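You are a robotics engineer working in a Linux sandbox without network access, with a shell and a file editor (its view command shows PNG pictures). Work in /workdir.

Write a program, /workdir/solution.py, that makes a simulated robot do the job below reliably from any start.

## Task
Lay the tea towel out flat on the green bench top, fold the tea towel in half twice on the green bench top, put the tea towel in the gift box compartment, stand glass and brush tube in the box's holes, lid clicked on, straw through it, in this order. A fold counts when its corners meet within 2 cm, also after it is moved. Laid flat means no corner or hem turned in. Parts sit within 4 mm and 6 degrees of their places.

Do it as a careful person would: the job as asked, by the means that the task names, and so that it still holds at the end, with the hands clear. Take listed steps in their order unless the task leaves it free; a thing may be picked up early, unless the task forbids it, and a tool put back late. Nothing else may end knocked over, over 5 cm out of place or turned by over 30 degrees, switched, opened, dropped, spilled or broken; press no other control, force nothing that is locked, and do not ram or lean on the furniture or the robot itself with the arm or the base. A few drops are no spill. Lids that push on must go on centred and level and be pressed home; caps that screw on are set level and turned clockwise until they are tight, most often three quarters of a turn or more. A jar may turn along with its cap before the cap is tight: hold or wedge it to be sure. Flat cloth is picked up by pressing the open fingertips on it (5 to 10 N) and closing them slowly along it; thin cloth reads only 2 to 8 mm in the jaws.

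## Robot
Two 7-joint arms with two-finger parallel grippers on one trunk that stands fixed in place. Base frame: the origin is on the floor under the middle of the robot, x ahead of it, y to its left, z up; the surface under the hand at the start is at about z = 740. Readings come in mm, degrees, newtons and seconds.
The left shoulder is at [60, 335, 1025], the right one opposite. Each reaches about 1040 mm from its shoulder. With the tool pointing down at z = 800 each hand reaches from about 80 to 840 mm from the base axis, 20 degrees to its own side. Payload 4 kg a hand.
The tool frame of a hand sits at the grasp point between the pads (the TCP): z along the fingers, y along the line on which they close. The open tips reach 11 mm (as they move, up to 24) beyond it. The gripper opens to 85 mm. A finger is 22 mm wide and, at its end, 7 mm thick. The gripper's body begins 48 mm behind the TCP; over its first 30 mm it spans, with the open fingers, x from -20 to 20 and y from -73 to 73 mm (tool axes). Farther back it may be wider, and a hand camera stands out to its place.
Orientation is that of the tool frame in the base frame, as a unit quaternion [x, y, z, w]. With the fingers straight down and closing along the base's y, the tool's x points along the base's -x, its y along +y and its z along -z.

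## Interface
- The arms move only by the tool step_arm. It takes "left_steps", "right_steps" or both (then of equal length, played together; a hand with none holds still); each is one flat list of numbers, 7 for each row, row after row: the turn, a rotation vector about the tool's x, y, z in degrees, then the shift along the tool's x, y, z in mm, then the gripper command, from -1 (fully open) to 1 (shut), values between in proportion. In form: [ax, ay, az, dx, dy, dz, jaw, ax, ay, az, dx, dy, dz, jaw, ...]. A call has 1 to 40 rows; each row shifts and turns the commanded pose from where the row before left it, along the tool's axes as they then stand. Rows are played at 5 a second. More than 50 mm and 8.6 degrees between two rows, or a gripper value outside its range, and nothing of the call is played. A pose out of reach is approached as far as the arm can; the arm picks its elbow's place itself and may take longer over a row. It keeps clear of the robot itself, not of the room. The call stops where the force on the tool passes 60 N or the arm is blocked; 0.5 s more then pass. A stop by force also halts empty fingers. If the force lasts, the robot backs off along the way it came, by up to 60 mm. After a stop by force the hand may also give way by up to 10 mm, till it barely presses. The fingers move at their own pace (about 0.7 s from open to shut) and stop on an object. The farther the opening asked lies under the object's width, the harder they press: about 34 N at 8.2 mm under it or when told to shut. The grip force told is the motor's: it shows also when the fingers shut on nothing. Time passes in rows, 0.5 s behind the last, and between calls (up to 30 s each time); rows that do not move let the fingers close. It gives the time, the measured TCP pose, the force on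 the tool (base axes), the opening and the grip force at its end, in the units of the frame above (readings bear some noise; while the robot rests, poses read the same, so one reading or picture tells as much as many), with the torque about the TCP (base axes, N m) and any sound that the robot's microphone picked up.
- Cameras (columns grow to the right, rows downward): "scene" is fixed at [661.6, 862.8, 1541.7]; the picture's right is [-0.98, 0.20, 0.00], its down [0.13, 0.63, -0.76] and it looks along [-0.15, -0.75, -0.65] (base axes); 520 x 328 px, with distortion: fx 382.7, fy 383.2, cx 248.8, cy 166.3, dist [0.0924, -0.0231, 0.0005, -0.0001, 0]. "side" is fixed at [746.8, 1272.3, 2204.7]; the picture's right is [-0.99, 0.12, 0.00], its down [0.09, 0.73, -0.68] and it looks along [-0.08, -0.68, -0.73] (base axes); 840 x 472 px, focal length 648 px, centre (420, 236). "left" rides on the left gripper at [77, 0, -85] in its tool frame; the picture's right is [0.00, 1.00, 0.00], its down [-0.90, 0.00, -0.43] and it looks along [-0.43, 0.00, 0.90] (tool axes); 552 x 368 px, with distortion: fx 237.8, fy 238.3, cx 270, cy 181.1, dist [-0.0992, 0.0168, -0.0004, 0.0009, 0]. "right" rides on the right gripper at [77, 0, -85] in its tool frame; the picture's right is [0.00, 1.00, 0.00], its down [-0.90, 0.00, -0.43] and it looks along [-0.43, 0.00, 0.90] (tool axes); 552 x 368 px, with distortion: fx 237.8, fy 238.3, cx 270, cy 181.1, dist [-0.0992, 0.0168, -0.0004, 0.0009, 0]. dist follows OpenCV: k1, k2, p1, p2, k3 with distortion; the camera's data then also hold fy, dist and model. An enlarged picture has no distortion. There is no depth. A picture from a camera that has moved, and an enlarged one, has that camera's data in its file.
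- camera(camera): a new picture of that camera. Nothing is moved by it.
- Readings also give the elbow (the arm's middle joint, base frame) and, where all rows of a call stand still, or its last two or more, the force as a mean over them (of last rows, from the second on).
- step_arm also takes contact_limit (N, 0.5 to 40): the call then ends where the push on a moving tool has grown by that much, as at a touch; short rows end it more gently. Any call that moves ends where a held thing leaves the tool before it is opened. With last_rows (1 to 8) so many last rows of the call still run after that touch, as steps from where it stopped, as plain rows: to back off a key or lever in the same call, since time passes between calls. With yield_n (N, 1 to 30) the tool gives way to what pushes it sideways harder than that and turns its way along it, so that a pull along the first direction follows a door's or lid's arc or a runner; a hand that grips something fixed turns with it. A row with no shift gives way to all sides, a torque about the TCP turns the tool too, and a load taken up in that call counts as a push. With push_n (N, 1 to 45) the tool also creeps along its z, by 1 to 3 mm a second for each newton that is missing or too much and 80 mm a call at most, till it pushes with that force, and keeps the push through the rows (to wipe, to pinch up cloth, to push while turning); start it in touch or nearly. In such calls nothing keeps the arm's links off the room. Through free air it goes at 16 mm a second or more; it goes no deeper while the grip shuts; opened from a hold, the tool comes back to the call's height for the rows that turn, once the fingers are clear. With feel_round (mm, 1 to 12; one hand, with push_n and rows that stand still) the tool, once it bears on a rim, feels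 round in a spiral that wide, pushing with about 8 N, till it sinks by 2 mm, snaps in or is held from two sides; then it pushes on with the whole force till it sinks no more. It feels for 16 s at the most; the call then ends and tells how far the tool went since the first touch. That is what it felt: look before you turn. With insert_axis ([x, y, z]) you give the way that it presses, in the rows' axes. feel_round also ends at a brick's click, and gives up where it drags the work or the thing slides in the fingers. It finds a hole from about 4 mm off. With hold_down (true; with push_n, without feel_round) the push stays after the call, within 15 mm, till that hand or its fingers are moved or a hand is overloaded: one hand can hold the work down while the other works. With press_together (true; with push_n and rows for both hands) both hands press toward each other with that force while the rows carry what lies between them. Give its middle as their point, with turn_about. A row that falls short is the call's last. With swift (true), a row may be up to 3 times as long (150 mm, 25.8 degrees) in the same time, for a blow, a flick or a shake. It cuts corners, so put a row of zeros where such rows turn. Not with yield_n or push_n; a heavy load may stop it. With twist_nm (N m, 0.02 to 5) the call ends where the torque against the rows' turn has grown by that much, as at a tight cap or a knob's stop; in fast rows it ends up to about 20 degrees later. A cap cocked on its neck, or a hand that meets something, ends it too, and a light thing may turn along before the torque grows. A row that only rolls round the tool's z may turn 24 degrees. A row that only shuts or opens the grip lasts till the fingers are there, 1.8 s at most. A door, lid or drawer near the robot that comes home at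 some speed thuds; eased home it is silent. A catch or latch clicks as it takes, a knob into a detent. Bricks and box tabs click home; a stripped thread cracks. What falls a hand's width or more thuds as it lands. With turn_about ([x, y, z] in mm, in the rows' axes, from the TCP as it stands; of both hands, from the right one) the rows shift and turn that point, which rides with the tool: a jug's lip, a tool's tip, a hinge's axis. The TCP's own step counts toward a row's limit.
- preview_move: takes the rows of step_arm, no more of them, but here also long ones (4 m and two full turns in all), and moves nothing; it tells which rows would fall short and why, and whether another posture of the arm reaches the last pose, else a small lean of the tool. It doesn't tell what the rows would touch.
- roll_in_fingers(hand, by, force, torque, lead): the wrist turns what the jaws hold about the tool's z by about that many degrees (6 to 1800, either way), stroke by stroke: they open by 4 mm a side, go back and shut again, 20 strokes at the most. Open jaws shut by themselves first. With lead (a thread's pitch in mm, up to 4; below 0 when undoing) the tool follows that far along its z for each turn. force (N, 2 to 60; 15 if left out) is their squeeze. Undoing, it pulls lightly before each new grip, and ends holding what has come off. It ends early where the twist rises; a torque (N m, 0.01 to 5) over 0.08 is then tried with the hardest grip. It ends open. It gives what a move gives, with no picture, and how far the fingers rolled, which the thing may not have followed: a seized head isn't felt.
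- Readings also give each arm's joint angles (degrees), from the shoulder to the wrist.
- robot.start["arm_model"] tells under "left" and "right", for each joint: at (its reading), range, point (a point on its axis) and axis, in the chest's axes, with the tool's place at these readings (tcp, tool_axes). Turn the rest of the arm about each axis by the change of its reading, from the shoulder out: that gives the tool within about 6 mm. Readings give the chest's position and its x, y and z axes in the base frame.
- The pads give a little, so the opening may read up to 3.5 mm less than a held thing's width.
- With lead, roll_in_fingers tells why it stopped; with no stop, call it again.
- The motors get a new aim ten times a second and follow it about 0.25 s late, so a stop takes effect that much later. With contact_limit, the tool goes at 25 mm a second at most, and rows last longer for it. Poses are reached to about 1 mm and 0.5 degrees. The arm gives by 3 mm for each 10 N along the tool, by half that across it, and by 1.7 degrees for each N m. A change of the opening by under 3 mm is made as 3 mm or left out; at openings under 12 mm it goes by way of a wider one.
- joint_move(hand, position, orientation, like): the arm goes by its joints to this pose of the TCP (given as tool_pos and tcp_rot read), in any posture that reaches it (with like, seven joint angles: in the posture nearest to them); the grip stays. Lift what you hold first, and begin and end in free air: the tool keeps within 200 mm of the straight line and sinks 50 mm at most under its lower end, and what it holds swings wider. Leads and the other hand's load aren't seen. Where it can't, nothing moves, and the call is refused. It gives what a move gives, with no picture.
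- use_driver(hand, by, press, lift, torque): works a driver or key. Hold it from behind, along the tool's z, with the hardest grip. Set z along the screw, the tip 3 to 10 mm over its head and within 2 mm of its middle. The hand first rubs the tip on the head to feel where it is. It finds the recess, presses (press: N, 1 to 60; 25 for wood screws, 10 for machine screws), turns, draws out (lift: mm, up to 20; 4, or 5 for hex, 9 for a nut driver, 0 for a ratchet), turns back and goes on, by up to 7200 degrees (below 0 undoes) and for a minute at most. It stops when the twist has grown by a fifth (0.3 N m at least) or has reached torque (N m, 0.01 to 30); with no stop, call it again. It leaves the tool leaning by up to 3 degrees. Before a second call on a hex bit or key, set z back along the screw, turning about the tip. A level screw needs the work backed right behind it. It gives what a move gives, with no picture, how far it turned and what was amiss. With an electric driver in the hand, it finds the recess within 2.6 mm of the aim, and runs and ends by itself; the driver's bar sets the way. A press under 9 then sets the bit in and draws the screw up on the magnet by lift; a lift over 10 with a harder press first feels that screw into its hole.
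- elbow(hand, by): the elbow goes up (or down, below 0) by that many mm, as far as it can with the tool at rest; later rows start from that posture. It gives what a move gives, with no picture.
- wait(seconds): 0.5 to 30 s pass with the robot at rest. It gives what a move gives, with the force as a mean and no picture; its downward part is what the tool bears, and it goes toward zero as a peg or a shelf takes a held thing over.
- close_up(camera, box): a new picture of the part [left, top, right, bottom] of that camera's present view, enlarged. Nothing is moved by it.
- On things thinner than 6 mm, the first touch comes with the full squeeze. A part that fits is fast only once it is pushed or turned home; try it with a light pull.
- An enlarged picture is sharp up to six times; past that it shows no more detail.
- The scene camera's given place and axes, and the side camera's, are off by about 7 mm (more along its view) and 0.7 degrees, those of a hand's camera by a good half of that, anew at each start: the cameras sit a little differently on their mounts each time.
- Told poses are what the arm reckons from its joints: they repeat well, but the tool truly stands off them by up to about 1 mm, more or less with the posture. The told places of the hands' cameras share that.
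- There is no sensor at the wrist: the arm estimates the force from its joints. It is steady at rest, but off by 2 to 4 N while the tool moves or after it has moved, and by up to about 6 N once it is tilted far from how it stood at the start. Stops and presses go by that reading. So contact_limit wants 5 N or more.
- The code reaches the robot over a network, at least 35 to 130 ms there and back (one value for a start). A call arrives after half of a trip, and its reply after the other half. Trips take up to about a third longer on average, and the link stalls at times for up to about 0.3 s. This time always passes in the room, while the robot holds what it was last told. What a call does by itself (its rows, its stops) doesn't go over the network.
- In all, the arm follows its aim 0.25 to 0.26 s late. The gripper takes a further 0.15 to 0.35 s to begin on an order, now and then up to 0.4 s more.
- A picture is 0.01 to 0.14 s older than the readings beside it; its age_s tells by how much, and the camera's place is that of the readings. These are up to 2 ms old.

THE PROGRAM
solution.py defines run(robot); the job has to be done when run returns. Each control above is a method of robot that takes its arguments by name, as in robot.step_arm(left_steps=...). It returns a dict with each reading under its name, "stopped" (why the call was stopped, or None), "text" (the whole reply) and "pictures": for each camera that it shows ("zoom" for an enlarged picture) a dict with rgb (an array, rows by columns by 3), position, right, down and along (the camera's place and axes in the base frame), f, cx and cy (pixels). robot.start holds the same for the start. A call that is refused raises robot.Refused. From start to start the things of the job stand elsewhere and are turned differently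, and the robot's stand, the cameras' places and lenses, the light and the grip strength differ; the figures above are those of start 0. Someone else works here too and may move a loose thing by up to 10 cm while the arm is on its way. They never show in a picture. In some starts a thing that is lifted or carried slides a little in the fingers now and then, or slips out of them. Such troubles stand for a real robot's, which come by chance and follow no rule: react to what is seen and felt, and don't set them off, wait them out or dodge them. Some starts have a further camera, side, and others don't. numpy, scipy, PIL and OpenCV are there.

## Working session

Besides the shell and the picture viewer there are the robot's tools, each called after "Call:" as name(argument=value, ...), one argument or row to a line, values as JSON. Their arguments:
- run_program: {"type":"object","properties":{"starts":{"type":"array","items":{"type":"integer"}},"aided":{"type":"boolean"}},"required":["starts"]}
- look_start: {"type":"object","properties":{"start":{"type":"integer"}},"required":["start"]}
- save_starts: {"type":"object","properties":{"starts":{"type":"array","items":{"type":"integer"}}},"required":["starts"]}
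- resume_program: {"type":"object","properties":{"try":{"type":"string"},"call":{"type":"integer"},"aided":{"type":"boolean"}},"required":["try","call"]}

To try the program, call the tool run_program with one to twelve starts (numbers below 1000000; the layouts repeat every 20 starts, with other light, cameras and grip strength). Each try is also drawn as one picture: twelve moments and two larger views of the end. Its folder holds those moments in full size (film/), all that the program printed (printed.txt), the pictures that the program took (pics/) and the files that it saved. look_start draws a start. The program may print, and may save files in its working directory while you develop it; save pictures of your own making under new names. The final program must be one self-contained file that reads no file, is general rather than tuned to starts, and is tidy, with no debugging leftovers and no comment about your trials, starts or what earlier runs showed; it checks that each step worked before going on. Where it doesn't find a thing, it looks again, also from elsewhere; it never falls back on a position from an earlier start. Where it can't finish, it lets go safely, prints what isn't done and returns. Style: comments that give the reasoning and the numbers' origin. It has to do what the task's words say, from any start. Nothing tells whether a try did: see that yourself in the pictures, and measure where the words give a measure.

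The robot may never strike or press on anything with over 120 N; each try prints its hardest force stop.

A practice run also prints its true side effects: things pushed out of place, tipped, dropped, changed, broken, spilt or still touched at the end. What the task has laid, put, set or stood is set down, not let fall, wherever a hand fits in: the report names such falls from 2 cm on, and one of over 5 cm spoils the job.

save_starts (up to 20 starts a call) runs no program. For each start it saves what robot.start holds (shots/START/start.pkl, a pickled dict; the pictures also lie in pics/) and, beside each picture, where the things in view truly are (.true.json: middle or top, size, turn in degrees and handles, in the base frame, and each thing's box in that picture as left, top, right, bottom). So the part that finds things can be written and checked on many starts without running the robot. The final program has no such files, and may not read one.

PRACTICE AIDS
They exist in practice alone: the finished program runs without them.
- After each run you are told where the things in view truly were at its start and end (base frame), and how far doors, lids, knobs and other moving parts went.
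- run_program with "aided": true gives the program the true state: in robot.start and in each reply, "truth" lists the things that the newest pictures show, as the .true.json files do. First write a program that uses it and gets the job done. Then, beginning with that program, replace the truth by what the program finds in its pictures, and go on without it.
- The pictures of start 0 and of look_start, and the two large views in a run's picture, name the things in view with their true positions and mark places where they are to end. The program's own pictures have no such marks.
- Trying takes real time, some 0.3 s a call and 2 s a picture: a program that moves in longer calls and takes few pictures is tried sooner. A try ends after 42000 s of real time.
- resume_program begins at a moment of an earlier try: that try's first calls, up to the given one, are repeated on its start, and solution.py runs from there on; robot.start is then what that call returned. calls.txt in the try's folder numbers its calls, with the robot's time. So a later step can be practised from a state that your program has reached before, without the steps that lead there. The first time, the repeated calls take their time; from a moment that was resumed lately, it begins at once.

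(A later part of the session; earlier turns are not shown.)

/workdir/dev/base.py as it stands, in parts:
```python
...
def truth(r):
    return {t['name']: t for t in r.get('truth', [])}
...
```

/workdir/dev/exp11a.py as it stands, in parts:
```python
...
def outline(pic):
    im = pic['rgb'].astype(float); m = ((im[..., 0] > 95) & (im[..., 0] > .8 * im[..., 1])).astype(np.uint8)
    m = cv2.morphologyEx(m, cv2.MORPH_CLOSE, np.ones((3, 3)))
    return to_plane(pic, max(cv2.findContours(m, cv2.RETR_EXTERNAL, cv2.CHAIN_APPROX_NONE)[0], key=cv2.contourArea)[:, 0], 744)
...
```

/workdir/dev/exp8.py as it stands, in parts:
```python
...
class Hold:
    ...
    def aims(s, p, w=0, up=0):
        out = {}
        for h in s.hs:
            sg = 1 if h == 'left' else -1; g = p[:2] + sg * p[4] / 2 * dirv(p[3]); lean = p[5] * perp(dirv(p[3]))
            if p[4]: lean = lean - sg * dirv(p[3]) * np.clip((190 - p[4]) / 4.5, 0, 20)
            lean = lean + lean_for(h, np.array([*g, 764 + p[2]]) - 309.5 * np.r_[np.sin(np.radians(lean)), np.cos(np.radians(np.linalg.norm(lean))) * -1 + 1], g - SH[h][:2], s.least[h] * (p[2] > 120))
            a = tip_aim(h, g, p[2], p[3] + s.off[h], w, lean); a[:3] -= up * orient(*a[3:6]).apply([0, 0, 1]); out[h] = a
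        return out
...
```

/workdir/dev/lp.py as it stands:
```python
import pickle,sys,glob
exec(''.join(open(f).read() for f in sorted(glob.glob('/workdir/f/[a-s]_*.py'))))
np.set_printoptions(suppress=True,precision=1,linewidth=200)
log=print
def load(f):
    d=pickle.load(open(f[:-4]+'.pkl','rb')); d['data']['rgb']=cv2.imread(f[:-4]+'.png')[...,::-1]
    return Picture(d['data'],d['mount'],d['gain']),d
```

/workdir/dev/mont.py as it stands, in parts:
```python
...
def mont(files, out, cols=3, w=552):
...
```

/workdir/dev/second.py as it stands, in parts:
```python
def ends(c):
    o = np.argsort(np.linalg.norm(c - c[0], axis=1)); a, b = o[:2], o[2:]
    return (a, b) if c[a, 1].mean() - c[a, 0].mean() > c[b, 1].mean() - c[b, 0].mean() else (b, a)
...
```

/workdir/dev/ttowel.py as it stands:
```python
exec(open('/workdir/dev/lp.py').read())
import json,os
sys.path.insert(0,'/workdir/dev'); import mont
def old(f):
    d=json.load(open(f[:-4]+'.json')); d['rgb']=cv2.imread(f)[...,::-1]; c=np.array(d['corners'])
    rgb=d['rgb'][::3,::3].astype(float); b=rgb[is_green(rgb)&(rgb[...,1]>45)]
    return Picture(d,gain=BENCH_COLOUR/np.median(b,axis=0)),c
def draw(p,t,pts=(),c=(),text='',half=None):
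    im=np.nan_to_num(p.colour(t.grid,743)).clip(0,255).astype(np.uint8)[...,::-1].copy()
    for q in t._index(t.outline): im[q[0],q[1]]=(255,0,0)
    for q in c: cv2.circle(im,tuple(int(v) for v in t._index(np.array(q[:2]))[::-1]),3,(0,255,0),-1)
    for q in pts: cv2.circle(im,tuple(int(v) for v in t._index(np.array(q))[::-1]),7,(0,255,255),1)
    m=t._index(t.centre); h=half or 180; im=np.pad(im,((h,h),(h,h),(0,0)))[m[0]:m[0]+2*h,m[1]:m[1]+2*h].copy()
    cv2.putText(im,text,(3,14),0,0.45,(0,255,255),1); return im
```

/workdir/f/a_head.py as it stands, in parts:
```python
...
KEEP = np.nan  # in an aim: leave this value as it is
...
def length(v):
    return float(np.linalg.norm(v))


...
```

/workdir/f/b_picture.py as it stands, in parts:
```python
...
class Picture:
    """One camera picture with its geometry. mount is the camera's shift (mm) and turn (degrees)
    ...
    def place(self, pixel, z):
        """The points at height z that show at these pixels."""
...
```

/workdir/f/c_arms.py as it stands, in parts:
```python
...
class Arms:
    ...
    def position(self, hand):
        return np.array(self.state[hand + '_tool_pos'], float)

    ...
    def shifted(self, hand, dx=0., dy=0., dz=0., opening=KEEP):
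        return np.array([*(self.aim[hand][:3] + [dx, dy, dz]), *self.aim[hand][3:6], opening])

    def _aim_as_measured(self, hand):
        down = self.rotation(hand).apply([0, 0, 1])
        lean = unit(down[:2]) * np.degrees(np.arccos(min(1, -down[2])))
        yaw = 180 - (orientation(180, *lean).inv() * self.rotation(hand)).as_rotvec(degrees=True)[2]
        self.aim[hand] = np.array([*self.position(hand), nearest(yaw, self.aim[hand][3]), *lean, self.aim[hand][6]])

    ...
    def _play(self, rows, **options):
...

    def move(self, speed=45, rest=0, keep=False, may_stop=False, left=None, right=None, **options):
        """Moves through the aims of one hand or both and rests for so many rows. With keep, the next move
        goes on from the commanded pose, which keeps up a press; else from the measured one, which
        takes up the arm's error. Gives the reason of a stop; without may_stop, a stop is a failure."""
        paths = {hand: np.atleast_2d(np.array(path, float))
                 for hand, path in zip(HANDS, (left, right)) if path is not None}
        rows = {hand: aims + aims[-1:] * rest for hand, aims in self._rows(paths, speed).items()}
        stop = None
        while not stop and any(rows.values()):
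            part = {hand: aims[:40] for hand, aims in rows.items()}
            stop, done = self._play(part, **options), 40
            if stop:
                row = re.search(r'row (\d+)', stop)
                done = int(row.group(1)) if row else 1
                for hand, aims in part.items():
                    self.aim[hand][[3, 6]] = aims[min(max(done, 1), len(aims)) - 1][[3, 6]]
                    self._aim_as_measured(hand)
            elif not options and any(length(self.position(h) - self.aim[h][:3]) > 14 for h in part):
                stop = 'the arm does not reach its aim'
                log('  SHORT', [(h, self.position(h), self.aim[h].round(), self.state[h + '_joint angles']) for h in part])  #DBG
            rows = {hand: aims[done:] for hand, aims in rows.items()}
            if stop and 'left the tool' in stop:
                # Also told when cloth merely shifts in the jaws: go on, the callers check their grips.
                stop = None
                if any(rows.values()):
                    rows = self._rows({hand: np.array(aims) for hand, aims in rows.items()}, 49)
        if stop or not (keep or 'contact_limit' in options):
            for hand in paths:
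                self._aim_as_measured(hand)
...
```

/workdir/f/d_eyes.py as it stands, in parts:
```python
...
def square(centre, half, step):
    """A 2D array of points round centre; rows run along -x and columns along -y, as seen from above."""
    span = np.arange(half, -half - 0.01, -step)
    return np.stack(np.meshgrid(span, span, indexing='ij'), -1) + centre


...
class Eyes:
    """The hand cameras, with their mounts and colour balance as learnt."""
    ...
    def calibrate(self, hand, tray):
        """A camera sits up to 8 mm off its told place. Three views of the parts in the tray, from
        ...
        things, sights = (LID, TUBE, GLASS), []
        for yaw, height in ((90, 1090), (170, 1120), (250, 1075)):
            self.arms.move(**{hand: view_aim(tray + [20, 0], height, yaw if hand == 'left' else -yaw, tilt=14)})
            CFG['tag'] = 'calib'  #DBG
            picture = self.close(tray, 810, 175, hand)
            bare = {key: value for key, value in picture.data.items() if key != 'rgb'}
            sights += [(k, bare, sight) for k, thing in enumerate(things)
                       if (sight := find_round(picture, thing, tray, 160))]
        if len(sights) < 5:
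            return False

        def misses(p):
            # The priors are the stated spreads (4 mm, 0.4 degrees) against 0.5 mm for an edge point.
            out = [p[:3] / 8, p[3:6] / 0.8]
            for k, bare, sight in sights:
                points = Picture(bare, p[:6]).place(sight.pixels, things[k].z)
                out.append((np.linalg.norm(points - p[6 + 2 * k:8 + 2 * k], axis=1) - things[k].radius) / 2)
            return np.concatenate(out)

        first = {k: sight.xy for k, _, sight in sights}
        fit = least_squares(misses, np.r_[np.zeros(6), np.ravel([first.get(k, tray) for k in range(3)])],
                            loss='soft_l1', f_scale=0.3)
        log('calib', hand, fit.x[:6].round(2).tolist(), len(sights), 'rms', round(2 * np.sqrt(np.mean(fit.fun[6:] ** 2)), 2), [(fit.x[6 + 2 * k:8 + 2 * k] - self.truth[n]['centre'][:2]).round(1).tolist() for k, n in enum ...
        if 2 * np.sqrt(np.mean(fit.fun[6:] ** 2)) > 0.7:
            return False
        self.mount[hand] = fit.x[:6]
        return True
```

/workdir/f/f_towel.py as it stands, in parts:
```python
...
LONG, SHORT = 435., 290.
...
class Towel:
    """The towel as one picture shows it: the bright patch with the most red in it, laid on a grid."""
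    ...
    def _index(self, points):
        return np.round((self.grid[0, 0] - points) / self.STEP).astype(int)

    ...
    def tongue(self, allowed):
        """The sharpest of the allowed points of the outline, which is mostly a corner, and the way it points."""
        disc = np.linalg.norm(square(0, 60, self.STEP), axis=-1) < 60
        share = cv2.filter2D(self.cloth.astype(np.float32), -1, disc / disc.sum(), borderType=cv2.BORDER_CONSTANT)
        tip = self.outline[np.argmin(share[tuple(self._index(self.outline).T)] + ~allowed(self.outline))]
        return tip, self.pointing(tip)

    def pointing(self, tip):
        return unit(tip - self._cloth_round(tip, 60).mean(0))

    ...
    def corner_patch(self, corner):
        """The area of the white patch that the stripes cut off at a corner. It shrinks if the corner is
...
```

View /workdir/v/m.png

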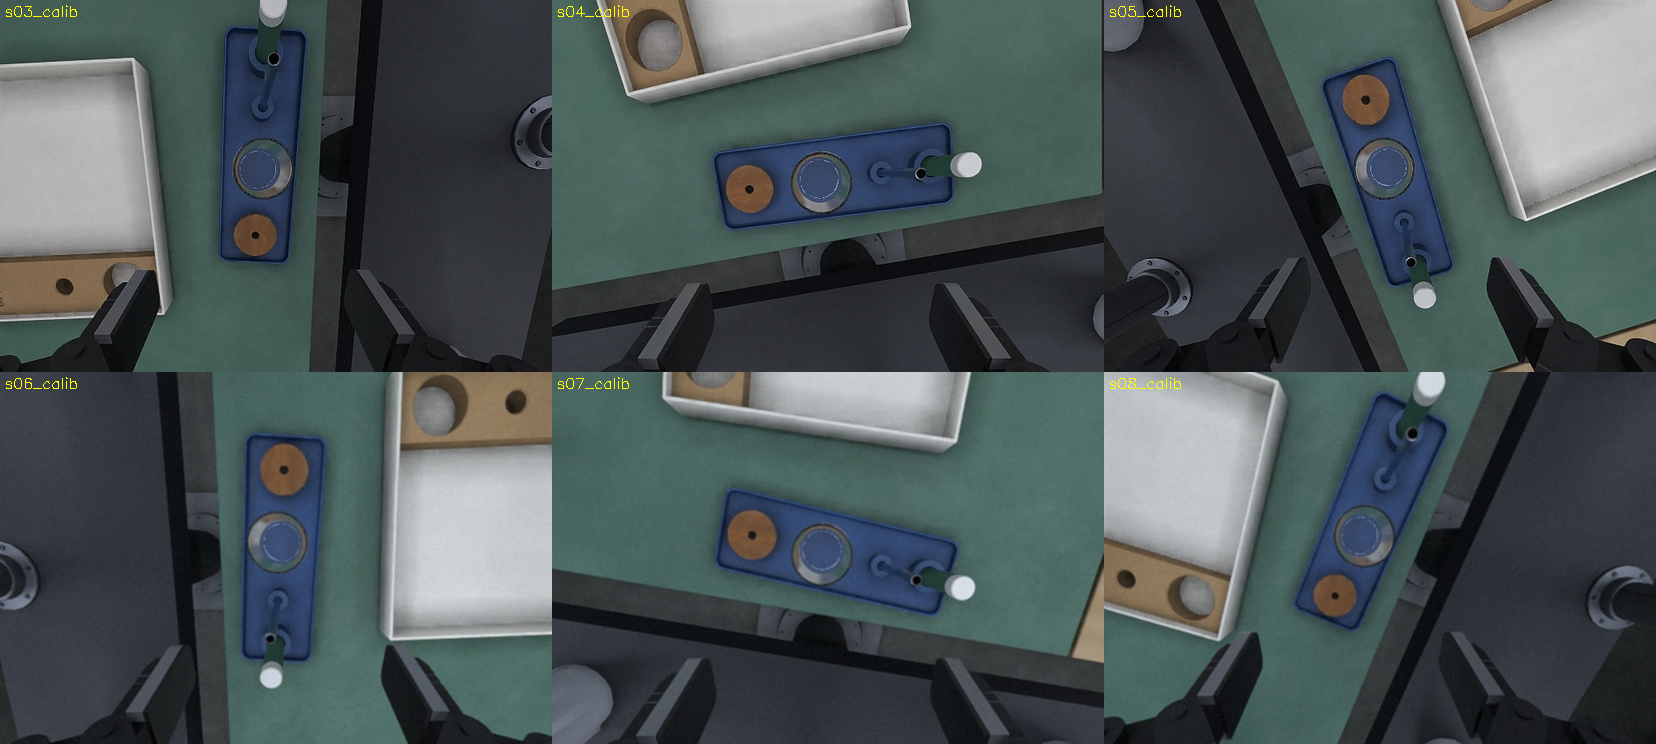

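```bash
cd /workdir; cp -r f f022; python3 - <<'E'
import re
def sub(fn,a,b,n=1):
    s=open(fn).read(); assert s.count(a)>=1,(fn,a); open(fn,'w').write(s.replace(a,b) if n==0 else s.replace(a,b,n))
# calibration: drop outliers
sub('f/d_eyes.py','''        if len(sights) < 5:
            return False

        def misses(p):
            # The priors are the stated spreads (4 mm, 0.4 degrees) against 0.5 mm for an edge point.
            out = [p[:3] / 8, p[3:6] / 0.8]
            for k, bare, sight in sights:
                points = Picture(bare, p[:6]).place(sight.pixels, things[k].z)
                out.append((np.linalg.norm(points - p[6 + 2 * k:8 + 2 * k], axis=1) - things[k].radius) / 2)
            return np.concatenate(out)

        first = {k: sight.xy for k, _, sight in sights}
        fit = least_squares(misses, np.r_[np.zeros(6), np.ravel([first.get(k, tray) for k in range(3)])],
                            loss='soft_l1', f_scale=0.3)
''','''
        def misses(p):
            return [np.linalg.norm(Picture(bare, p[:6]).place(sight.pixels, things[k].z) - p[6 + 2 * k:8 + 2 * k], axis=1)
                    - things[k].radius for k, bare, sight in sights]

        first = {k: sight.xy for k, _, sight in sights}
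        while len(sights) >= 6:
            # The priors are the stated spreads (4 mm, 0.4 degrees) against 0.5 mm for an edge point.
            fit = least_squares(lambda p: np.concatenate([p[:3] / 4, p[3:6] / 0.4, *misses(p)]),
                                np.r_[np.zeros(6), np.ravel([first.get(k, tray) for k in range(3)])], loss='soft_l1', f_scale=0.6)
            errors = [np.sqrt(np.mean(miss ** 2)) for miss in misses(fit.x)]
''')
s=open('f/d_eyes.py').read()
i=s.index("        log('calib', hand"); 
s=s[:i]+'''            log('calib', hand, fit.x[:6].round(2).tolist(), len(sights), 'worst', round(max(errors), 2), [(fit.x[6 + 2 * k:8 + 2 * k] - self.truth[n]['centre'][:2]).round(1).tolist() for k, n in enumerate(('dark gift lid', 'green brush tube', 'gift glass')) if n in self.truth])  #DBG
            if max(errors) < 0.8:
                self.mount[hand] = fit.x[:6]
                return True
            del sights[np.argmax(errors)]  # such as one that the picture's border cut
        return False


'''
open('f/d_eyes.py','w').write(s)
# arms: let a lagging arm arrive, and undo mirror postures
sub('f/c_arms.py','''            elif not options and any(length(self.position(h) - self.aim[h][:3]) > 14 for h in part):
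                stop = 'the arm does not reach its aim'
                log('  SHORT', [(h, self.position(h), self.aim[h].round(), self.state[h + '_joint angles']) for h in part])  #DBG
''','''            elif not options and self._short(part):  # it may only be late, as when its elbow swings
                log('  SHORT', [(h, self.position(h), self.aim[h].round(), self.state[h + '_joint angles']) for h in part])  #DBG
                stop = self._play({hand: aims[-1:] * 5 for hand, aims in part.items()})
                stop = stop or ('the arm does not reach its aim' if self._short(part) else None)
''')
sub('f/c_arms.py','''    def move(self, speed=45,''','''    def _short(self, hands):
        return any(length(self.position(hand) - self.aim[hand][:3]) > 14 for hand in hands)

    def unwind(self, hand):
        """Near the trunk the shoulder or the wrist may swing over into its mirror posture, in which joints
        soon meet their ends. This brings an empty hand high over the bench and the arm back from there."""
        joints, side = self.state[hand + '_joint angles'], 1 if hand == 'left' else -1
        if joints[1] < 0 or max(abs(joints[2]), abs(joints[4])) > 125:
            log('  UNWIND', hand, joints)  #DBG
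            self.move(may_stop=True, **{hand: [self.shifted(hand, dz=max(0, 1000 - self.aim[hand][2])),
                                               [480, 335 * side, 1100, 180 * side, 0, 0, KEEP]]})
            try:
                self.state = self.robot.joint_move(hand=hand, position=[480, 335 * side, 1100], like=[0, 25, 0, 80, 0, 75, 0],
                                                   orientation=orientation(180).as_quat().tolist())
            except self.robot.Refused:
                return
            self.aim[hand][3] = 180 * side
            self._aim_as_measured(hand)
            log('  UNWOUND', self.state[hand + '_joint angles'])  #DBG

    def move(self, speed=45,''')
E
grep -n "calib" f/*.py | head; python3 - <<'E'
exec(open('/workdir/dev/lp.py').read())
import os; os.chdir('/tmp')
for s in (219,215,201):
  for hand,fs in (('left',(3,4,5)),('right',(6,7,8))):
    F=sorted(glob.glob(f'/workdir/runs/022_start{s}/s*_calib.png'))[(0 if hand=='left' else 3):][:3]
    class A: 
        def move(s,**k): pass
    e=Eyes(A()); L=[load(f) for f in F]; e.truth=L[0][1]['truth']; it=iter(L)
    e.close=lambda *a:(lambda x:Picture(x[1]['data'],np.zeros(6),x[1]['gain']))(next(it))
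    print(e.calibrate(hand,np.array(e.truth['narrow parts tray']['centre'][:2])))
E
grep -h "joint angles" -r runs/022_start215/*.txt | head -3; grep -ho "\[[-0-9., ]*\]" runs/021_start*/log.txt | awk -F, 'NF==7' | tr -d '[]' | awk -F, '{if($2<m2||NR==1)m2=$2; a=$3<0?-$3:$3; if(a>m3)m3=a; b=$5<0?-$5:$5; if(b>m5)m5=b; if($6<m6||NR==1)m6=$6} END{print m2,m3,m5,m6}'
```

```text
f/d_eyes.py:141:    def calibrate(self, hand, tray):
f/d_eyes.py:147:            CFG['tag'] = 'calib'  #DBG
f/d_eyes.py:163:            log('calib', hand, fit.x[:6].round(2).tolist(), len(sights), 'worst', round(max(errors), 2), [(fit.x[6 + 2 * k:8 + 2 * k] - self.truth[n]['centre'][:2]).round(1).tolist() for k, n in enumerate(('dark gift lid', 'green brush tube', 'gift glass')) if n in self.truth])  #DBG
f/t_cloth.py:7:        eyes.calibrate('left', tray.centre)
f/t_cloth.py:8:        arms.move(left=[420, 450, 1080, 180, 0, 0, 85]); eyes.calibrate('right', tray.centre); arms.move(right=PARKED)
f/t_rigid.py:5:        eyes.calibrate('left', tray.centre)
calib left [-2.89, 0.94, -1.95, -0.29, -0.16, 0.06] 9 worst 3.85 [[-0.7, 2.9], [0.6, 3.0], [0.4, 2.7]]
calib left [-3.27, 1.29, -2.2, -0.31, -0.25, 0.07] 8 worst 0.46 [[-0.9, 2.9], [0.5, 2.3], [0.3, 2.6]]
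True
calib right [-0.25, -1.17, 0.23, -0.07, -0.4, 0.04] 9 worst 4.66 [[-0.2, 1.1], [0.5, 2.1], [0.5, 1.4]]
calib right [-0.73, -0.86, 0.12, -0.08, -0.51, 0.11] 8 worst 0.41 [[-0.4, 1.0], [0.5, 1.6], [0.4, 1.4]]
True
calib left [0.02, 3.89, 5.2, -0.0, -0.12, -0.11] 9 worst 0.3 [[0.5, 0.1], [0.3, 0.3], [0.1, 0.5]]
True
calib right [-1.68, 0.2, -4.33, -0.02, -0.15, -0.34] 9 worst 0.31 [[1.3, -0.5], [-1.4, -0.8], [0.4, -0.2]]
True
calib left [-4.12, -2.47, -1.09, -0.14, 0.1, 0.02] 9 worst 0.32 [[0.4, -0.1], [-2.6, -1.1], [-1.7, -0.2]]
True
calib right [-1.58, -2.36, 6.81, -0.12, 0.01, 0.01] 9 worst 0.29 [[0.3, 0.2], [0.3, -1.0], [-0.7, 0.2]]
True
 27 72  33  -8
```

```bash
cd /workdir; python3 - <<'E'
def sub(fn,a,b):
    s=open(fn).read(); assert s.count(a)==1,(fn,a); open(fn,'w').write(s.replace(a,b))
sub('f/f_towel.py','''        """The sharpest of the allowed points of the outline, which is mostly a corner, and the way it points."""
        disc = np.linalg.norm(square(0, 60, self.STEP), axis=-1) < 60
        share = cv2.filter2D(self.cloth.astype(np.float32), -1, disc / disc.sum(), borderType=cv2.BORDER_CONSTANT)
        tip = self.outline[np.argmin(share[tuple(self._index(self.outline).T)] + ~allowed(self.outline))]
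        return tip, self.pointing(tip)
''','''        """The allowed point of the outline that is most likely a free corner: a sharp one, and best
        one at which the stripes cross. Gives it and the way it points."""
        disc = np.linalg.norm(square(0, 60, self.STEP), axis=-1) < 60
        share = cv2.filter2D(self.cloth.astype(np.float32), -1, disc / disc.sum(), borderType=cv2.BORDER_CONSTANT)
        blunt, tips = share[tuple(self._index(self.outline).T)] + ~allowed(self.outline), []
        for _ in range(6):
            tip = self.outline[blunt.argmin()]
            tips.append((blunt.min() - 0.1 * (330 < self.corner_patch(tip) < 650), *tip))
            blunt[np.linalg.norm(self.outline - tip, axis=1) < 40] = 2
        self.tips = tips  #DBG
        tip = np.array(min(tips)[1:])
        return tip, self.pointing(tip)
''')
E
cat > /tmp/tt.py <<'E'
exec(open('/workdir/dev/ttowel.py').read())
F=[sorted(glob.glob(f'runs/022_start{s}/s*_state.png'))[0] for s in (200,201,202,204,206,208,209,210,214,215,217,219)]+sorted(glob.glob('runs/022_start2*/s*_long.png'))
ims=[]
for f in F:
    p,d=load(f); c=np.array(d['truth']['tea towel']['own_corners']); t=Towel(p,(520,560),225 if '204' not in f else 275,z=752 if 'state' in f else 745)
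    tip,way=t.tongue(lambda P:(np.linalg.norm(P-[60,335],axis=1)>260)&(np.linalg.norm(P-[60,335],axis=1)<800))
    print(f[-22:],np.linalg.norm(c[:,:2]-tip,axis=1).min().round(),[(round(x[0],2),int(np.linalg.norm(c[:,:2]-x[1:],axis=1).min()),int(t.corner_patch(np.array(x[1:])))) for x in t.tips[:5]])
    ims.append(draw(p,t,[tip],c,f[-22:-4],half=150))
mont.mont(ims,'v/m.png',7,270)
E
python3 /tmp/tt.py
```

```text
start200/s11_state.png 2.0 [(np.float32(0.15), 1, 175), (np.float32(0.29), 98, 132), (np.float32(0.3), 54, 0), (np.float32(0.34), 3, 0), (np.float32(0.38), 39, 0)]
start201/s11_state.png 3.0 [(np.float32(0.16), 2, 126), (np.float32(0.28), 119, 0), (np.float32(0.2), 2, 373), (np.float32(0.32), 102, 0), (np.float32(0.36), 27, 162)]
start202/s11_state.png 2.0 [(np.float32(0.23), 2, 49), (np.float32(0.23), 66, 0), (np.float32(0.31), 1, 0), (np.float32(0.32), 49, 0), (np.float32(0.36), 90, 0)]
start204/s10_state.png 3.0 [(np.float32(0.15), 7, 211), (np.float32(0.13), 3, 407), (np.float32(0.3), 148, 2), (np.float32(0.34), 106, 0), (np.float32(0.37), 28, 225)]
start206/s11_state.png 10.0 [(np.float32(0.24), 75, 0), (np.float32(0.25), 1, 6), (np.float32(0.3), 131, 0), (np.float32(0.2), 9, 459), (np.float32(0.34), 5, 229)]
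start208/s10_state.png 2.0 [(np.float32(0.15), 2, 112), (np.float32(0.3), 2, 0), (np.float32(0.32), 40, 0), (np.float32(0.33), 0, 276), (np.float32(0.34), 76, 0)]
start209/s11_state.png 4.0 [(np.float32(0.17), 4, 2), (np.float32(0.26), 15, 15), (np.float32(0.29), 38, 0), (np.float32(0.33), 4, 130), (np.float32(0.36), 120, 204)]
start210/s11_state.png 2.0 [(np.float32(0.17), 1, 254), (np.float32(0.27), 68, 0), (np.float32(0.28), 0, 258), (np.float32(0.31), 124, 0), (np.float32(0.39), 79, 0)]
start214/s11_state.png 5.0 [(np.float32(0.19), 3, 0), (np.float32(0.27), 147, 0), (np.float32(0.18), 4, 398), (np.float32(0.34), 104, 0), (np.float32(0.34), 4, 240)]
start215/s11_state.png 4.0 [(np.float32(0.18), 4, 319), (np.float32(0.33), 3, 263), (np.float32(0.34), 71, 0), (np.float32(0.34), 0, 0), (np.float32(0.39), 36, 0)]
start217/s11_state.png 2.0 [(np.float32(0.17), 2, 0), (np.float32(0.25), 53, 0), (np.float32(0.29), 17, 40), (np.float32(0.32), 108, 0), (np.float32(0.33), 53, 0)]
start219/s10_state.png 2.0 [(np.float32(0.2), 5, 15), (np.float32(0.14), 2, 465), (np.float32(0.27), 133, 0), (np.float32(0.28), 9, 211), (np.float32(0.33), 92, 0)]
_start202/s13_long.png 20.0 [(np.float32(0.16), 19, 540), (np.float32(0.31), 55, 0), (np.float32(0.34), 68, 0), (np.float32(0.4), 48, 33), (np.float32(0.45), 128, 0)]
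_start202/s15_long.png 5.0 [(np.float32(0.25), 29, 0), (np.float32(0.17), 4, 573), (np.float32(0.37), 19, 51), (np.float32(0.38), 97, 0), (np.float32(0.44), 37, 130)]
_start206/s13_long.png 40.0 [(np.float32(0.26), 40, 78), (np.float32(0.29), 65, 0), (np.float32(0.41), 25, 0), (np.float32(0.43), 24, 2), (np.float32(0.44), 82, 0)]
_start210/s13_long.png 6.0 [(np.float32(0.05), 6, 364), (np.float32(0.22), 69, 735), (np.float32(0.19), 0, 517), (np.float32(0.33), 36, 0), (np.float32(0.4), 137, 0)]
_start210/s15_long.png 1.0 [(np.float32(0.29), 49, 0), (np.float32(0.2), 1, 508), (np.float32(0.34), 4, 258), (np.float32(0.4), 104, 0), (np.float32(0.41), 83, 0)]
_start210/s17_long.png 73.0 [(np.float32(0.26), 73, 814), (np.float32(0.33), 16, 0), (np.float32(0.41), 83, 0), (np.float32(0.44), 86, 0), (np.float32(0.45), 52, 0)]
_start210/s19_long.png 1.0 [(np.float32(0.24), 88, 0), (np.float32(0.18), 1, 506), (np.float32(0.31), 32, 2), (np.float32(0.38), 153, 0), (np.float32(0.43), 77, 0)]
```

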